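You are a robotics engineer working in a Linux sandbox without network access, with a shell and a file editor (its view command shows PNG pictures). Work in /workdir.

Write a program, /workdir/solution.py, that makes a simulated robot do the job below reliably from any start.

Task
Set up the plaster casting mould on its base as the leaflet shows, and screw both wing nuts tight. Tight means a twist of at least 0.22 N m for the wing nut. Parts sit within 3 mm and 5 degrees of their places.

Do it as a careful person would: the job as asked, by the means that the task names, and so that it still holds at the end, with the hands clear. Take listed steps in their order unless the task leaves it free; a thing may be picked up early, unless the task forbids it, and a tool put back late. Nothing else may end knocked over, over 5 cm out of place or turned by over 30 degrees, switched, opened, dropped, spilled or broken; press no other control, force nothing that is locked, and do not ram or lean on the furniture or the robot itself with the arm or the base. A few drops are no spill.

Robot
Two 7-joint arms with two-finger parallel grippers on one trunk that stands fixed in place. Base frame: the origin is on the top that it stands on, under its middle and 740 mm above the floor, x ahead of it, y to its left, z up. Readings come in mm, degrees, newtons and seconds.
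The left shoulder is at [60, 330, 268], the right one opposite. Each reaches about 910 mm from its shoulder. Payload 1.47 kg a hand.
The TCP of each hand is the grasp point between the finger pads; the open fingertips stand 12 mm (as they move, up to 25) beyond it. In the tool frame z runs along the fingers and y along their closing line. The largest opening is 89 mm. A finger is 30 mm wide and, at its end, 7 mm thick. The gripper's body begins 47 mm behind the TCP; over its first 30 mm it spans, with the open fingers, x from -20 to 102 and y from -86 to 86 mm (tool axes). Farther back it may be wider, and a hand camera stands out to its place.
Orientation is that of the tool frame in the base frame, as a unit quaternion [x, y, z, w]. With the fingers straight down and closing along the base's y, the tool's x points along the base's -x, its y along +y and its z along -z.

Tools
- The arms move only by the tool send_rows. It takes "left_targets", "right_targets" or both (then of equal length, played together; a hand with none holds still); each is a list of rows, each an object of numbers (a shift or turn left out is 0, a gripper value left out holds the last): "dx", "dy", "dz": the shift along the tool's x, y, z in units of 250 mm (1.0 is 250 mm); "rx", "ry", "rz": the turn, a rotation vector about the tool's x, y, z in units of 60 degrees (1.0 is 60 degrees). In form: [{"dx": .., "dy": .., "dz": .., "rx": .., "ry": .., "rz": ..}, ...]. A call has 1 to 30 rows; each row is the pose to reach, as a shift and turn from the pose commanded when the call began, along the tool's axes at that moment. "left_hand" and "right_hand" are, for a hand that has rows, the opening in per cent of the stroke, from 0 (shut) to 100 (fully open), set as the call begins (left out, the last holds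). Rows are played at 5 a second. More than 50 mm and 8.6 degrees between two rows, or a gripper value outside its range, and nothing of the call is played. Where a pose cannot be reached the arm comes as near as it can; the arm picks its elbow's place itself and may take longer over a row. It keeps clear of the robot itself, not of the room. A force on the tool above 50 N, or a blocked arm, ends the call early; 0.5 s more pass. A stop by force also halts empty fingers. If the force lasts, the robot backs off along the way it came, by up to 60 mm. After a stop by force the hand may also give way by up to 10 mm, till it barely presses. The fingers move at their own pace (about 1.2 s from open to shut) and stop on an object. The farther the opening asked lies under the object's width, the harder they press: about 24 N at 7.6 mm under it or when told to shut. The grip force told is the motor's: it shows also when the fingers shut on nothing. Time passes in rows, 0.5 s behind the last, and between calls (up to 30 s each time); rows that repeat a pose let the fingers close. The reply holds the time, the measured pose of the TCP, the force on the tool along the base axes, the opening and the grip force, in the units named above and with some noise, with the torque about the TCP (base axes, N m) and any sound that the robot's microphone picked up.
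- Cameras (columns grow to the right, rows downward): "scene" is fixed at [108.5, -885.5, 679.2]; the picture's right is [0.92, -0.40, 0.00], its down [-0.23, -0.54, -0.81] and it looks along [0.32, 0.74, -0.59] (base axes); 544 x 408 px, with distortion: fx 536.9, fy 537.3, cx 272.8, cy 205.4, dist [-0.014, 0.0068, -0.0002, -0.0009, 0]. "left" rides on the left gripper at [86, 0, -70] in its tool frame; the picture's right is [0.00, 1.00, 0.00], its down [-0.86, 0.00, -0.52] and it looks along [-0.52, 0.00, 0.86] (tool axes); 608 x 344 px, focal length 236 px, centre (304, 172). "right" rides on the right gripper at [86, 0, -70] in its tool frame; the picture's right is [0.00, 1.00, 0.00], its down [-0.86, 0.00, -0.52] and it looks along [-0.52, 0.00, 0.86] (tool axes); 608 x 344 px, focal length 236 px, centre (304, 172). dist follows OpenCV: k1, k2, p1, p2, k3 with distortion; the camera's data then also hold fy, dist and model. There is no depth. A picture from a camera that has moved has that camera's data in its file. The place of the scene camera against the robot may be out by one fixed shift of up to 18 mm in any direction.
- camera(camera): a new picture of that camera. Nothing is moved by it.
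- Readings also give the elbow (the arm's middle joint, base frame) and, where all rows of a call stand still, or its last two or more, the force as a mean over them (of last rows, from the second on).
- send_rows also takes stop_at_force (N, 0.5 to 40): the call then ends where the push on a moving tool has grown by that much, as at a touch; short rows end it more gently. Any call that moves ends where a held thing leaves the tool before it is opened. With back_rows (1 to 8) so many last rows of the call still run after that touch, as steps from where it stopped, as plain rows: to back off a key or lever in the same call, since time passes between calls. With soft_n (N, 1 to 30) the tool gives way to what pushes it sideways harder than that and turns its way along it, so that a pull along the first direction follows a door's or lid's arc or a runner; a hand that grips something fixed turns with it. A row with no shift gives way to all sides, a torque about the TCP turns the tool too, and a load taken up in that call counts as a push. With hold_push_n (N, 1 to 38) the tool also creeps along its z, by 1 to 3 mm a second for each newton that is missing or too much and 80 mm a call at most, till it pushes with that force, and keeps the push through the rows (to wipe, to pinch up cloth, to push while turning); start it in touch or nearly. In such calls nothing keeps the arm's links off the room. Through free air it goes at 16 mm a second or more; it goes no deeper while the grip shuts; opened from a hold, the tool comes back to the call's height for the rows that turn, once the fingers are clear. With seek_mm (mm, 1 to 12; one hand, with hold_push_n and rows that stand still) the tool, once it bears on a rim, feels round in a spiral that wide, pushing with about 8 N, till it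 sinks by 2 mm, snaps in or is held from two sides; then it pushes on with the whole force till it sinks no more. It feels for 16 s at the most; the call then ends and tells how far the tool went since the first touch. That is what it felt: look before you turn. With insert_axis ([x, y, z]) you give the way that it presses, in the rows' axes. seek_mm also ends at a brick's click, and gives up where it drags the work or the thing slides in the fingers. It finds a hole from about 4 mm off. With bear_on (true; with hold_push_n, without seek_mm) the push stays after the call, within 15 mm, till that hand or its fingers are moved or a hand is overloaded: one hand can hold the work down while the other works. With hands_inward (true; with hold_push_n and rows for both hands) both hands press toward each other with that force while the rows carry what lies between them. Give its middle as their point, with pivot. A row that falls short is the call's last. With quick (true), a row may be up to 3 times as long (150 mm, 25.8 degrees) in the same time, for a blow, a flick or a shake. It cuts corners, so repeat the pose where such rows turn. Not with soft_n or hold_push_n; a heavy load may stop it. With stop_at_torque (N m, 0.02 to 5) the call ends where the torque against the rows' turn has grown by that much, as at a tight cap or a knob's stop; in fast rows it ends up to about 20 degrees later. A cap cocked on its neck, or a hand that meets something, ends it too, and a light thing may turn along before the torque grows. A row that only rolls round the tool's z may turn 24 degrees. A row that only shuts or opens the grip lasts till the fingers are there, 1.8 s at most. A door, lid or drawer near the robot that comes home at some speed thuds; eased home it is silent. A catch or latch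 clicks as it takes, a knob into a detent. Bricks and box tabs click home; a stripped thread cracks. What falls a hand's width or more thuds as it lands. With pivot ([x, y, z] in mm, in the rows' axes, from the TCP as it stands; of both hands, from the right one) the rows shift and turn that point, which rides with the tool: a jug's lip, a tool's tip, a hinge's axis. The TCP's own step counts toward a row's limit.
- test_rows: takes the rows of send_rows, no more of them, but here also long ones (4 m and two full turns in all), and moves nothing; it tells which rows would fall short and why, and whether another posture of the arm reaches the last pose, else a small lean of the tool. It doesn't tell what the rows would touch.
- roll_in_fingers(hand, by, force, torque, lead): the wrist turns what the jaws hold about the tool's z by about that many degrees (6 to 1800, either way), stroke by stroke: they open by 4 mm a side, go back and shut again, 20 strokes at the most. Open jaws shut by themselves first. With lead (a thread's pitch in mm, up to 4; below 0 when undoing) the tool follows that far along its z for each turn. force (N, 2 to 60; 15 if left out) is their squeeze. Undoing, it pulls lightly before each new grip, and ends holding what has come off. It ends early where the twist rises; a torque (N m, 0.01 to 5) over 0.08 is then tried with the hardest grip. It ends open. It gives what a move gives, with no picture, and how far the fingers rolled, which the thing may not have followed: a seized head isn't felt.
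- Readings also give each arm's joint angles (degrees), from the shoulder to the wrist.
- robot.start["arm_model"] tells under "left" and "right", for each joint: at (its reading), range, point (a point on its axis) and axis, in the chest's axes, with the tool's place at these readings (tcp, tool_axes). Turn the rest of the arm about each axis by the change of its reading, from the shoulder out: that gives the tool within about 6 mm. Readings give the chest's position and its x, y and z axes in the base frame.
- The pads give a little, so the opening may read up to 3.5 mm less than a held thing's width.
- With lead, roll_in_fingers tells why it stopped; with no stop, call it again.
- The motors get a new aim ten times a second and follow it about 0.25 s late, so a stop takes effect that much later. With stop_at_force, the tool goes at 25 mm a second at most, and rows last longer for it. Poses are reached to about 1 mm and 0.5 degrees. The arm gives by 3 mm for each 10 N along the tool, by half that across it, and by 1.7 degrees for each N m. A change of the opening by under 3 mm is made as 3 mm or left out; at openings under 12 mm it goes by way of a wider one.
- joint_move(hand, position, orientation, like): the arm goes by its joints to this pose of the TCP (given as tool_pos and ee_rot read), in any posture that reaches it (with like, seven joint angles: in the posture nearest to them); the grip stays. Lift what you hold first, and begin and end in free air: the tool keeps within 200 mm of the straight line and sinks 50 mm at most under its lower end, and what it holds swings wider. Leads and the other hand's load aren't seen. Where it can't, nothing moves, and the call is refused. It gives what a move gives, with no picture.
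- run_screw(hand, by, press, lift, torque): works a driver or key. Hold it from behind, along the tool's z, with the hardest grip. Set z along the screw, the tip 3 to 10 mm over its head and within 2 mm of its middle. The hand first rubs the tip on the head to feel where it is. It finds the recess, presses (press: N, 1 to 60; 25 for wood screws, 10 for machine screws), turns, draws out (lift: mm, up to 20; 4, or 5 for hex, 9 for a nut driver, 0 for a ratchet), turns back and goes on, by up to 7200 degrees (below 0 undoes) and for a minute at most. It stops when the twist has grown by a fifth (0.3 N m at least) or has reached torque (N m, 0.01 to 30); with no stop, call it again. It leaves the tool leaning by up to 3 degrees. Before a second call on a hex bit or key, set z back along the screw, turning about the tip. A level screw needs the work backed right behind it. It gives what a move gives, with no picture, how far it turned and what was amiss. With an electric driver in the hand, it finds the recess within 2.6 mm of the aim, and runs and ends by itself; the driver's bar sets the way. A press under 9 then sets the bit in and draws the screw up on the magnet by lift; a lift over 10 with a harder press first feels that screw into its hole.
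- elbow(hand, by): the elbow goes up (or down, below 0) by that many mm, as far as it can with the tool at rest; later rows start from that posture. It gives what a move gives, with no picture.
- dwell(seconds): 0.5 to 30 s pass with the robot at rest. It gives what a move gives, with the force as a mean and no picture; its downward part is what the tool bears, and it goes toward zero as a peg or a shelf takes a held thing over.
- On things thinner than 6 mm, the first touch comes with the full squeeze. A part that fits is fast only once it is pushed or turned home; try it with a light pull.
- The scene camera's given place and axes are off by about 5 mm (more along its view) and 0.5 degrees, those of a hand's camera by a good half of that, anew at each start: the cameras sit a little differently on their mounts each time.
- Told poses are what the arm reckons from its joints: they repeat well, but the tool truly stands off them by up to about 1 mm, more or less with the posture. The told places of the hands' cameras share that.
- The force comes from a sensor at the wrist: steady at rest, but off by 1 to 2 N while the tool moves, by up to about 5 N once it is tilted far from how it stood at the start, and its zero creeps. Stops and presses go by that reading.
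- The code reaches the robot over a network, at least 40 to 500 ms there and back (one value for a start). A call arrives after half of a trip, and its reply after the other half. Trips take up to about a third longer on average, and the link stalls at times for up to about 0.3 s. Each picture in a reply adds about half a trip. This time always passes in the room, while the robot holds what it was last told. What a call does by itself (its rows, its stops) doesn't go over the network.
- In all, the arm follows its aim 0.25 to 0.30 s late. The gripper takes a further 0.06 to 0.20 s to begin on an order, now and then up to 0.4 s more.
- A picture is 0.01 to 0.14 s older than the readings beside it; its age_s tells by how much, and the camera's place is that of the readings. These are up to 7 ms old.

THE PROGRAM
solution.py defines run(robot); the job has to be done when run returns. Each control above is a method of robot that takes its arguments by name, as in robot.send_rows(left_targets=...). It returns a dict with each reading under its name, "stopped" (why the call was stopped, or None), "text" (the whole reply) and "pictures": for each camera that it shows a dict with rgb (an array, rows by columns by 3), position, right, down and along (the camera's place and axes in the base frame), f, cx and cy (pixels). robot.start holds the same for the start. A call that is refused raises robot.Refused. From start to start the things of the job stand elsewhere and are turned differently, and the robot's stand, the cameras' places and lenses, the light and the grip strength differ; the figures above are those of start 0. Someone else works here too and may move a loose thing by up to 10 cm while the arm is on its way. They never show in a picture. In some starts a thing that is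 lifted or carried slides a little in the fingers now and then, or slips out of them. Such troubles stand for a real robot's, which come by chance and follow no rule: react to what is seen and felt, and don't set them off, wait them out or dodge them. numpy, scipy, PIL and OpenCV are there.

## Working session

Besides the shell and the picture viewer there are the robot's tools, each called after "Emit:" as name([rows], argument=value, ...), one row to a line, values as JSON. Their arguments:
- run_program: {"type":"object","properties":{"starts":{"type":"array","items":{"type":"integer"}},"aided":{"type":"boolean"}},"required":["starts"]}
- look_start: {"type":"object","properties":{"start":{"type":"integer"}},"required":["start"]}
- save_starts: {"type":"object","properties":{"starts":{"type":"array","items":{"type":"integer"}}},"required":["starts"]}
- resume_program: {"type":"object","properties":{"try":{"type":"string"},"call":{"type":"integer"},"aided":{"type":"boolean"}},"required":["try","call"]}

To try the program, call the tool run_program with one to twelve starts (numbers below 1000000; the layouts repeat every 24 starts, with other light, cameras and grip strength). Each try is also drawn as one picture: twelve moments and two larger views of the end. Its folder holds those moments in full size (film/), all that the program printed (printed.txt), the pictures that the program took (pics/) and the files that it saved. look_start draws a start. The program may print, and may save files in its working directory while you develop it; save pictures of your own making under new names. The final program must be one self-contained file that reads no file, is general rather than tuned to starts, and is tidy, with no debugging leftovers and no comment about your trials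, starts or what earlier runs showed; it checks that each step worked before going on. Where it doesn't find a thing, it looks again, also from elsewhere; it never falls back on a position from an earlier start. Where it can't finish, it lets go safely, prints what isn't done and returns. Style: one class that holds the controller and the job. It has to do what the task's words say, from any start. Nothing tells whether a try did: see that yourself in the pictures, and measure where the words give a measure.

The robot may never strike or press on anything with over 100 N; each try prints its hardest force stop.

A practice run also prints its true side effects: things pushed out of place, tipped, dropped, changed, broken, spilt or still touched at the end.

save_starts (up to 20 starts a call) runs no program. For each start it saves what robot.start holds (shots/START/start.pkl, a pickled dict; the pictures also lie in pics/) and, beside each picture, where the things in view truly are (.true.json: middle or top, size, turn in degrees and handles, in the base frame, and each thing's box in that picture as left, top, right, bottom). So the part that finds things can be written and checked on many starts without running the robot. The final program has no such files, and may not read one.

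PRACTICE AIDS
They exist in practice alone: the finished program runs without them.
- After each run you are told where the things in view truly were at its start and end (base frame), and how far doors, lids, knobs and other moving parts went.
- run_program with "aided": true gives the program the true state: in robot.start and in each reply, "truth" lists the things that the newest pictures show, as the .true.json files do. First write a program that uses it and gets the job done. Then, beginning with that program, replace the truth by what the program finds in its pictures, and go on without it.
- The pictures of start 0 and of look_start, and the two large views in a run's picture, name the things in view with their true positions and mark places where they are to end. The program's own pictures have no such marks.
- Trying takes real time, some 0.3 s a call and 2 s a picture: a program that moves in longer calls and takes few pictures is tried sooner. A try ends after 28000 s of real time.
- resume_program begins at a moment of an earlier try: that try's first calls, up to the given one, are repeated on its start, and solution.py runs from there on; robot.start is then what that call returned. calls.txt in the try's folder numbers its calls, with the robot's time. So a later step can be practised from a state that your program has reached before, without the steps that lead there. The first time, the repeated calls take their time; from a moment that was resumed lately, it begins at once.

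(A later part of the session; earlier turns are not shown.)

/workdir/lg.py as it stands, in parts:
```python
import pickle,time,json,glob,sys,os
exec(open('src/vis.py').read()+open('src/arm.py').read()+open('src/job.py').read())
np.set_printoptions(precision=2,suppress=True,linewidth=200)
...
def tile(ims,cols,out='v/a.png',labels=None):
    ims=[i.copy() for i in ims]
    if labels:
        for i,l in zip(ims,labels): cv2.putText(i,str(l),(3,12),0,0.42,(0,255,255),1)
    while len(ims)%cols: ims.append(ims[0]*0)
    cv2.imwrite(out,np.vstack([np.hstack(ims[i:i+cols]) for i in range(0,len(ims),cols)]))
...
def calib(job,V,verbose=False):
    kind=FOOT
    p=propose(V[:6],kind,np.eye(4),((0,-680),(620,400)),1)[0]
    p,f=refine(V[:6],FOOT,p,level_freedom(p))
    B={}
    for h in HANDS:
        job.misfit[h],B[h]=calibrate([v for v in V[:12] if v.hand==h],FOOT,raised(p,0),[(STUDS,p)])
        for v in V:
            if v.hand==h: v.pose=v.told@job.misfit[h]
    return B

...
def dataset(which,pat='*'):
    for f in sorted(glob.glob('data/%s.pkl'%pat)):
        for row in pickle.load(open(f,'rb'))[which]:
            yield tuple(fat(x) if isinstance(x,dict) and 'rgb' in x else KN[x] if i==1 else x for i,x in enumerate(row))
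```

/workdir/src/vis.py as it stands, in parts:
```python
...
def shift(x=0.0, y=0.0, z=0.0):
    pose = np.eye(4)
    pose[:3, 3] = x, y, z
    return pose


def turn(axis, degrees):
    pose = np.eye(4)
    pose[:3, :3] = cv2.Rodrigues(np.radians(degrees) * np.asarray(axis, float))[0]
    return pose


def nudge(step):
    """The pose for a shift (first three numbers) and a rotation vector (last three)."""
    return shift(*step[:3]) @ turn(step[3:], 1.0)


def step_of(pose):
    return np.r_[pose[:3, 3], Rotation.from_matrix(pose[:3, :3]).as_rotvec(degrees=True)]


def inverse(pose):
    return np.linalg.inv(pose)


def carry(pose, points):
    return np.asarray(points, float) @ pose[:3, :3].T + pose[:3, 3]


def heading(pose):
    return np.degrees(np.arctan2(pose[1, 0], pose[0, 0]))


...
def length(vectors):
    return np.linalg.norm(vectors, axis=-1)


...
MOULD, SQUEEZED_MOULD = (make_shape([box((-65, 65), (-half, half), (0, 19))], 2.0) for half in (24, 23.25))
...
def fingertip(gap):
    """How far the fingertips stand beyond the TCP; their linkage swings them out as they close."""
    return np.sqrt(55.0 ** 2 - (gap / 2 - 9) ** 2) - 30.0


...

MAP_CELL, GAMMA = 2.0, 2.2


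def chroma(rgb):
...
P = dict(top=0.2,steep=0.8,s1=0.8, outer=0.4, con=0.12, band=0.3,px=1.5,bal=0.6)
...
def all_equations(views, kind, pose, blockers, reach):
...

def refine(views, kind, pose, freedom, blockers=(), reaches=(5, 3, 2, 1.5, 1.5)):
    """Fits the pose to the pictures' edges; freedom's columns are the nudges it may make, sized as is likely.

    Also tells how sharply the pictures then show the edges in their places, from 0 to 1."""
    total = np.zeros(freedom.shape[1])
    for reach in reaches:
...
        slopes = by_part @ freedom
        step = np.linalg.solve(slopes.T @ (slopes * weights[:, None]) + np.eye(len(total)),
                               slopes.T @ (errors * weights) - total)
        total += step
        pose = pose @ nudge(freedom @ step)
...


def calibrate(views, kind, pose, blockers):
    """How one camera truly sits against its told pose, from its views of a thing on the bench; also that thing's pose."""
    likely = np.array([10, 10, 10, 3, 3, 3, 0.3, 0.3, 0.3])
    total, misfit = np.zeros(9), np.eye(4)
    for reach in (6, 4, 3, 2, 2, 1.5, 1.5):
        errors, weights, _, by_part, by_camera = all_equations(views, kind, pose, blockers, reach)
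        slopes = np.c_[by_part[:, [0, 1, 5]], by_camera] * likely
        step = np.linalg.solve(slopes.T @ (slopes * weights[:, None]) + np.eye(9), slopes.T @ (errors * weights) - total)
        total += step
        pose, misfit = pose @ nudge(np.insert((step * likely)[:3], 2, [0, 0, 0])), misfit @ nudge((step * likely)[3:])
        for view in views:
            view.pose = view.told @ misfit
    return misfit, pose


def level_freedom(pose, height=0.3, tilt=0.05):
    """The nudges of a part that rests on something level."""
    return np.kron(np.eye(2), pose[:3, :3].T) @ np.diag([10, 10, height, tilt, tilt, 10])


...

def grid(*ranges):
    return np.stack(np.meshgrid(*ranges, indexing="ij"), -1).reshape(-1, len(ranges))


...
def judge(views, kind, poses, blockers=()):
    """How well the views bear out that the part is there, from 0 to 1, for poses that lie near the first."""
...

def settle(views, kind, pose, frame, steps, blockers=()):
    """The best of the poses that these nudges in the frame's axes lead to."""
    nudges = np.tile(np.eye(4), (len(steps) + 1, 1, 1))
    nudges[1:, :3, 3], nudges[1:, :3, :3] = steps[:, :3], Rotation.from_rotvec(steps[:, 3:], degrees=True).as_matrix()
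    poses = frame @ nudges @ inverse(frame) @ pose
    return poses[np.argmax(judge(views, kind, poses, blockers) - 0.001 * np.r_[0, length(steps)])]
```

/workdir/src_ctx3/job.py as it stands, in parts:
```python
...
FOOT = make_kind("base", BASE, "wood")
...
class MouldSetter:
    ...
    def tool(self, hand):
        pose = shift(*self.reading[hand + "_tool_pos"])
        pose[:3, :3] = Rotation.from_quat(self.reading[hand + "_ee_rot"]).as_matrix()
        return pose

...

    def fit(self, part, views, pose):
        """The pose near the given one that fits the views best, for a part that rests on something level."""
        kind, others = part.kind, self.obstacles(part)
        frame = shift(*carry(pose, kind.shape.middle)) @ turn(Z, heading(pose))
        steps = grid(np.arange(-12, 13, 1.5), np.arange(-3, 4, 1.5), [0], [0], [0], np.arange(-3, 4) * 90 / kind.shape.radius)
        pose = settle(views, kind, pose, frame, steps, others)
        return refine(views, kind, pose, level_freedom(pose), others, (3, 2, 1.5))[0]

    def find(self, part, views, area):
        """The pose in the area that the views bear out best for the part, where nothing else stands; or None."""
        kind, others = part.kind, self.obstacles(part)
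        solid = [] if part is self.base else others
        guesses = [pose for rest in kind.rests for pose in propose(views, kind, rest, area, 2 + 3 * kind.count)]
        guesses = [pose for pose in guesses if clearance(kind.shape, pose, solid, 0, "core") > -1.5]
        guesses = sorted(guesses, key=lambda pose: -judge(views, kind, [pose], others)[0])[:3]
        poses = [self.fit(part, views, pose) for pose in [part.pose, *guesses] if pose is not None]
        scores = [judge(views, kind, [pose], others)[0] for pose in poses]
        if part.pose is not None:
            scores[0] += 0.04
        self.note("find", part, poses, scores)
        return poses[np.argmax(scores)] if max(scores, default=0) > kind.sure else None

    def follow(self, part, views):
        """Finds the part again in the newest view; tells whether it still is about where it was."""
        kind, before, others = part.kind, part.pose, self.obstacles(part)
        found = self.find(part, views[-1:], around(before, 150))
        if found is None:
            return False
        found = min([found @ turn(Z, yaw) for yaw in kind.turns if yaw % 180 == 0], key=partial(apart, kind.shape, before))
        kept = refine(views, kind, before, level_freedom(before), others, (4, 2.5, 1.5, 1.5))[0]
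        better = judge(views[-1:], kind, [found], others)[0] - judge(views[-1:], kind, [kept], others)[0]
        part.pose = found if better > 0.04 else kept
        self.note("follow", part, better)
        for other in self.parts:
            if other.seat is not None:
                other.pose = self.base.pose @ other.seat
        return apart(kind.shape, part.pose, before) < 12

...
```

```bash
cd /workdir; cat t15.py; python - <<'EOF'
s=open('src/vis.py').read()
old=s[s.index('def refine'):s.index('def calibrate')]
new='''def refine(views, kind, pose, frame, spread, blockers=(), reaches=(3, 3, 2, 1.5, 1.5)):
    """Fits the pose to the pictures' edges; spread tells how far it may well shift along and turn about the frame's axes.

    Also tells how sharply the pictures then show the edges in their places, from 0 to 1."""
    relative = inverse(pose) @ frame
    axes, total = relative[:3, :3], np.zeros(6)
    freedom = np.block([[axes, np.radians(np.cross(relative[:3, 3], axes.T).T)], [0 * axes, axes]]) * spread
    for reach in reaches:
        errors, weights, sharp, by_part, _ = all_equations(views, kind, pose, blockers, reach)
        slopes = by_part @ freedom
        step = np.linalg.solve(slopes.T @ (slopes * weights[:, None]) + np.eye(6), slopes.T @ (errors * weights) - total)
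        total += step
        pose = pose @ nudge(freedom @ step)
    return pose, sharp.sum() / (len(sharp) + 10)


'''
s=s.replace(old,new)
old=s[s.index('def level_freedom'):s.index('def grid')]
s=s.replace(old,'')
old=s[s.index('def settle'):]
new='''def locate(views, kind, pose, frame, ranges, spread, blockers=(), starts=3):
    """The sharpest fit, begun from the likeliest of the nudges that the six ranges span in the frame's axes."""
    steps = grid(*ranges)
    nudges = np.tile(np.eye(4), (len(steps), 1, 1))
    nudges[:, :3, 3], nudges[:, :3, :3] = steps[:, :3], Rotation.from_rotvec(steps[:, 3:], degrees=True).as_matrix()
    poses = frame @ nudges @ inverse(frame) @ pose
    scores, fits = judge(views, kind, [pose, *poses], blockers)[1:] - 0.002 * length(steps), []
    while len(fits) < starts and scores.max() > -1:
        best = scores.argmax()
        fit, sharp = refine(views, kind, poses[best], frame, spread, blockers)
        fits.append((fit, sharp - 0.004 * length(step_of(inverse(frame) @ fit @ inverse(pose) @ frame))))
        scores[length(steps - steps[best]) < 3] = -1
    return max(fits, key=lambda fit: fit[1])


def span(most, step):
    return np.arange(-most, most + step / 2, step)


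def level_frame(kind, pose):
    return shift(*carry(pose, kind.shape.middle)) @ turn(Z, heading(pose))


def locate_resting(views, kind, pose, blockers):
    """The pose near the given one that fits the views best, for a part that rests on something level."""
    ranges = span(12, 1), span(3, 1), [0], [0], [0], span(3, 1) * 60 / kind.shape.radius
    return locate(views, kind, pose, level_frame(kind, pose), ranges, RESTING, blockers)[0]


def locate_held(view, kind, pose, width):
    """The pose of a part between the fingers; it is taken to have slid only where the picture clearly says so."""
    kind = Record(colour=kind.colour, shape=SQUEEZED_MOULD if kind.shape is MOULD else kind.shape)
    pads = view.tool @ shift(z=fingertip(width) - 8)
    pose, sharp = locate([view], kind, pose, pads, (span(2, 0.5), span(1.5, 0.3), [0], [0], [0], span(1, 0.5)),
                         (2, 1, 0.3, 0.05, 0.2, 0.5), starts=1)
    slid, sharper = locate([view], kind, pose, pads, (span(12, 0.8), [0], np.arange(-2, 13, 2), [0], span(18, 2), [0]),
                           (10, 1, 10, 0.05, 10, 0.5), starts=5)
    return slid if sharper > sharp + 0.03 else pose
'''
s=s.replace(old,new)
s=s.replace("MAP_CELL, GAMMA = 2.0, 2.2\n","MAP_CELL, GAMMA = 2.0, 2.2\nRESTING = (10, 10, 0.1, 0.05, 0.05, 10)\n")
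open('src/vis.py','w').write(s)

s=open('src/job.py').read()
old=s[s.index('    def fit(self'):s.index('    def find(self')]
s=s.replace(old,'')
s=s.replace("poses = [self.fit(part, views, pose) for pose in","poses = [locate_resting(views, kind, pose, others) for pose in")
s=s.replace("refine(views, kind, before, level_freedom(before), others, (4, 2.5, 1.5, 1.5))[0]","refine(views, kind, before, level_frame(kind, before), RESTING, others)[0]")
open('src/job.py','w').write(s)
s=open('lg.py').read()
s=s.replace("p,f=refine(V[:6],FOOT,p,level_freedom(p))","p,f=refine(V[:6],FOOT,p,level_frame(FOOT,p),RESTING,(),(5,3,2,1.5,1.5))")
open('lg.py','w').write(s)
EOF
cat > t21.py <<'EOF'
from lg import *
for a in sys.argv[2:]:
    k,x=a.split('='); P[k]=eval(x)
t0=time.time(); E=[]
for r,kind,g,w,v,t in dataset(0):
    v.blockers=v.blockers[:1]
    pose=v.tool@inverse(g)
    def err(p): 
        e=(carry(p,kind.shape.middle)-t['centre'])@v.tool[:3,:3]
        return np.array((e[0],e[2],np.degrees(np.arccos(min(1,p[2,2])))-t['tilt'])).round(1)
    e=err(locate_held(v,kind,pose,w)); E.append(e)
    if sys.argv[1]=='v' and abs(e).max()>2: print(r[9:],v.n,kind.name[:5],'prior',err(pose),'best',e)
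E=np.array(E); print(sys.argv[2:],'bad>2',(abs(E).max(1)>2).sum(),'>4',(abs(E).max(1)>4).sum(),'of',len(E),np.median(abs(E),0),'%.2fs'%((time.time()-t0)/len(E)))
EOF
python t21.py v
```

```text
from lg import *
exec(open('src/dev.py').read()); exec(open('src/main.py').read())
KN={'pink':PINK,'blue':BLUE,'long':LONG,'end':END,'clamp':BLOCK,'nut':WING_NUT}
for run in sorted(glob.glob('runs/01[45]_*'))[int(sys.argv[1]):int(sys.argv[2])]:
    log=load(run); job,V=views_of(log); T=all_truth(V); calib(job,V); S=[]
    job.note=lambda w,part,poses,scores: S.append('%s %s'%(part.kind.name[:3],'/'.join('%.0f'%(100*x) for x in sorted(scores)[::-1][:3])))
    job.fixtures=[(LEAFLET,p) for p in find_leaflets(V[:6])]; t0=time.time()
    job.base.pose=job.find(job.base,V[:6],WORK_AREA)
    for part in job.parts: part.pose=job.find(part,V[:6],WORK_AREA)
    print(run[-7:],'%.1fs'%(time.time()-t0),'worst %.1f'%max(99 if p.pose is None else min(length(carry(p.pose,p.kind.shape.middle)-carry(t,p.kind.shape.middle)) for n,t in T if KN.get(n) is p.kind) for p in job.parts),' '.join(S))
12 156 end b prior [0.3 0.6 0.2] best [-0.8  2.5  0.4]
5 108 long  prior [0.2 0.1 0.4] best [-0.7  2.1  1.2]
5 438 end b prior [-6.2 -2.3  9.4] best [-1.6  0.9  2.6]
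5 502 end b prior [-4.8 -8.1  7. ] best [-3.7 -8.9 -5.4]
[] bad>2 4 >4 1 of 78 [0.6 0.5 0.3] 0.24s
```

```bash
cd /workdir; python - <<'EOF'
s=open('t15.py').read()
s=s.replace("KN={'pink'","for a in sys.argv[3:]:\n    k,x=a.split('='); P[k]=eval(x)\nKN={'pink'")
open('t15.py','w').write(s)
EOF
python t15.py 0 14 > /tmp/a.txt & python t15.py 0 14 steep=0.2 s1=1.0 top=0.1 > /tmp/b.txt; wait; cat /tmp/a.txt; echo; cat /tmp/b.txt
```

```text
_start0 29.4s worst 0.9 bas 84/54/48 pin 87/65/51 blu 87/66/58 lon 79/78/77 lon 78/77/52 lon 77/51/46 end 79/75/53 end 79/55/51 cla 86/84/73 cla 84/68/51 win 81/80/61 win 80/61/56
start15 31.1s worst 1.5 bas 83/56/54 pin 88/63/52 blu 82/59/59 lon 78/77/76 lon 77/76/50 lon 76/50/47 end 80/74/57 end 78/54/51 cla 85/85/69 cla 85/68/52 win 80/80/56 win 80/58/56
start17 23.3s worst 1.1 bas 81/62/58 pin 90/56/50 blu 88/61/59 lon 80/80/79 lon 80/79/53 lon 79/43/43 end 76/67/48 end 82 cla 84/83/70 cla 85/70/38 win 82/80/59 win 80/62/59
_start8 23.7s worst 1.8 bas 81/62/49 pin 89/64/50 blu 88/69/58 lon 78/77/76 lon 77/76/50 lon 76/50/47 end 71/70 end 70 cla 83/79/68 cla 79/68/51 win 81/78/58 win 78/58/56
start25 30.1s worst 1.7 bas 82/58/48 pin 88/62/58 blu 89/59/59 lon 79/76/74 lon 76/74/52 lon 74/46/44 end 77/73/53 end 77/55/50 cla 85/84/66 cla 84/65/43 win 82/82/58 win 82/56/52
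start27 31.6s worst 2.0 bas 81/59/55 pin 88/61/49 blu 88/64/55 lon 78/76/73 lon 76/73/49 lon 73/50/49 end 77/75/56 end 77/58 cla 84/80/69 cla 80/69/47 win 80/80/58 win 80/58/58
start29 22.8s worst 99.0 bas 82/50/47 pin 88/64/61 blu 88/58/54 lon 77/76/74 lon 76/74/47 lon 74/48/47 end 75/55 end  cla 87/84/69 cla 84/55/44 win 81/77/59 win 77/57/51
start30 28.0s worst 1.2 bas 82/56/49 pin 89/65/52 blu 89/58/53 lon 77/77/76 lon 78/77/48 lon 77/48/46 end 79/74/57 end 77/54/50 cla 83/78/72 cla 78/61/45 win 80/78/59 win 78/59/58
start34 26.2s worst 1.3 bas 81/59/49 pin 91/66/60 blu 87/70/58 lon 78/77/77 lon 77/77/51 lon 77/51/50 end 76/69/51 end 83/58/54 cla 85/78/67 cla 82/57/44 win 82/80/58 win 80/58/58
start38 26.3s worst 1.0 bas 82/56/50 pin 89/64/47 blu 89/61/50 lon 78/78/77 lon 78/77/46 lon 77/46/46 end 76/71/55 end 74 cla 86/83/74 cla 83/64/38 win 82/80/60 win 80/61/60
start42 27.4s worst 2.8 bas 82/59/51 pin 88/56/48 blu 89/64/62 lon 77/77/76 lon 77/76/51 lon 76/48/48 end 78/72/54 end 77 cla 83/83/72 cla 83/67/45 win 75/74/61 win 74/61/60
start43 27.3s worst 1.5 bas 82/58/53 pin 81/54/52 blu 86/68/61 lon 79/79/77 lon 79/77/51 lon 77/47/45 end 79/74/53 end 79/55/50 cla 85/76/67 cla 76/62/46 win 83/81/63 win 81/63/55
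start44 24.1s worst 1.1 bas 82/61/50 pin 90/56/55 blu 90/64/61 lon 80/79/78 lon 79/78/51 lon 78/51/50 end 78/70/53 end 79 cla 85/68/65 cla 65/54/53 win 82/82/64 win 82/64/58
start46 22.4s worst 1.7 bas 83/50/47 pin 88/62/56 blu 89/62/62 lon 77/77/76 lon 77/76/52 lon 77/50/48 end 77/71/53 end 79 cla 84/83/74 cla 83/74/47 win 83/80/57 win 80/58/55

_start0 30.8s worst 1.0 bas 97/59/52 pin 94/59/52 blu 94/57/49 lon 77/76/74 lon 76/74/53 lon 74/48/45 end 64/61/45 end 64/46/43 cla 94/91/69 cla 91/69/47 win 85/83/60 win 83/61/54
start15 32.1s worst 1.4 bas 97/60/59 pin 93/60/52 blu 87/63/61 lon 77/76/74 lon 76/74/52 lon 74/49/40 end 66/62/43 end 65/44/40 cla 90/90/65 cla 90/66/38 win 86/83/57 win 83/61/57
start17 23.9s worst 1.1 bas 98/73/62 pin 92/58/51 blu 96/65/62 lon 81/80/79 lon 80/79/48 lon 79/47/45 end 70/63/39 end 78 cla 90/90/65 cla 92/65/48 win 87/84/62 win 84/62/60
_start8 23.2s worst 1.9 bas 97/68/56 pin 93/61/49 blu 95/61/61 lon 77/76/75 lon 76/75/51 lon 75/47/46 end 65/61 end 61 cla 86/79/64 cla 79/64/51 win 89/84/59 win 84/59/56
start25 29.6s worst 1.7 bas 97/68/56 pin 94/67/63 blu 97/68/61 lon 73/72/70 lon 72/70/45 lon 70/40/40 end 58/55/41 end 58/42/39 cla 90/84/65 cla 84/60/39 win 88/85/54 win 85/62/54
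start27 32.6s worst 1.8 bas 97/65/59 pin 93/65/56 blu 96/70/60 lon 74/74/71 lon 74/71/50 lon 71/50/41 end 63/62/44 end 62/40/40 cla 88/83/62 cla 83/62/42 win 83/83/59 win 83/63/63
start29 24.0s worst 99.0 bas 97/59/58 pin 89/59/57 blu 94/63/57 lon 75/74/72 lon 74/72/45 lon 72/49/44 end 56/38 end  cla 92/88/66 cla 88/50/44 win 86/82/58 win 82/54/54
start30 28.5s worst 1.3 bas 98/63/56 pin 95/54/54 blu 94/62/56 lon 76/72/70 lon 72/70/51 lon 70/45/40 end 62/58/41 end 61/42/41 cla 92/80/69 cla 80/55/43 win 84/81/56 win 81/56/56
start34 27.8s worst 1.3 bas 97/67/57 pin 91/59/56 blu 96/66/64 lon 76/76/75 lon 76/75/53 lon 75/53/48 end 68/64/43 end 77/50/48 cla 93/90/63 cla 94/47/46 win 87/86/62 win 86/62/60
start38 26.4s worst 1.3 bas 97/63/58 pin 89/58/51 blu 95/65/49 lon 78/77/76 lon 77/76/49 lon 76/45/39 end 70/65/41 end 66 cla 92/91/74 cla 91/63/40 win 85/83/61 win 83/61/57
start42 26.6s worst 2.7 bas 96/68/57 pin 87/54/47 blu 94/68/63 lon 69/69/68 lon 69/68/44 lon 68/44/40 end 59/57/42 end 59 cla 89/87/69 cla 87/69/48 win 75/74/58 win 74/58/56
start43 27.0s worst 1.5 bas 98/63/56 pin 80/52/47 blu 92/68/64 lon 78/76/74 lon 76/74/46 lon 74/46/40 end 65/62/43 end 66/45/40 cla 92/75/63 cla 75/56/32 win 85/84/63 win 84/63/58
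start44 24.6s worst 1.0 bas 97/69/57 pin 95/64/55 blu 97/67/56 lon 80/79/73 lon 79/73/49 lon 73/48/46 end 65/62/44 end 68 cla 90/61/46 cla 61/46/42 win 90/88/62 win 88/58/58
start46 23.0s worst 1.7 bas 98/59/55 pin 93/68/61 blu 96/66/65 lon 79/75/71 lon 77/71/50 lon 71/47/43 end 64/62/43 end 67 cla 92/89/74 cla 89/74/52 win 88/82/59 win 82/64/59
```

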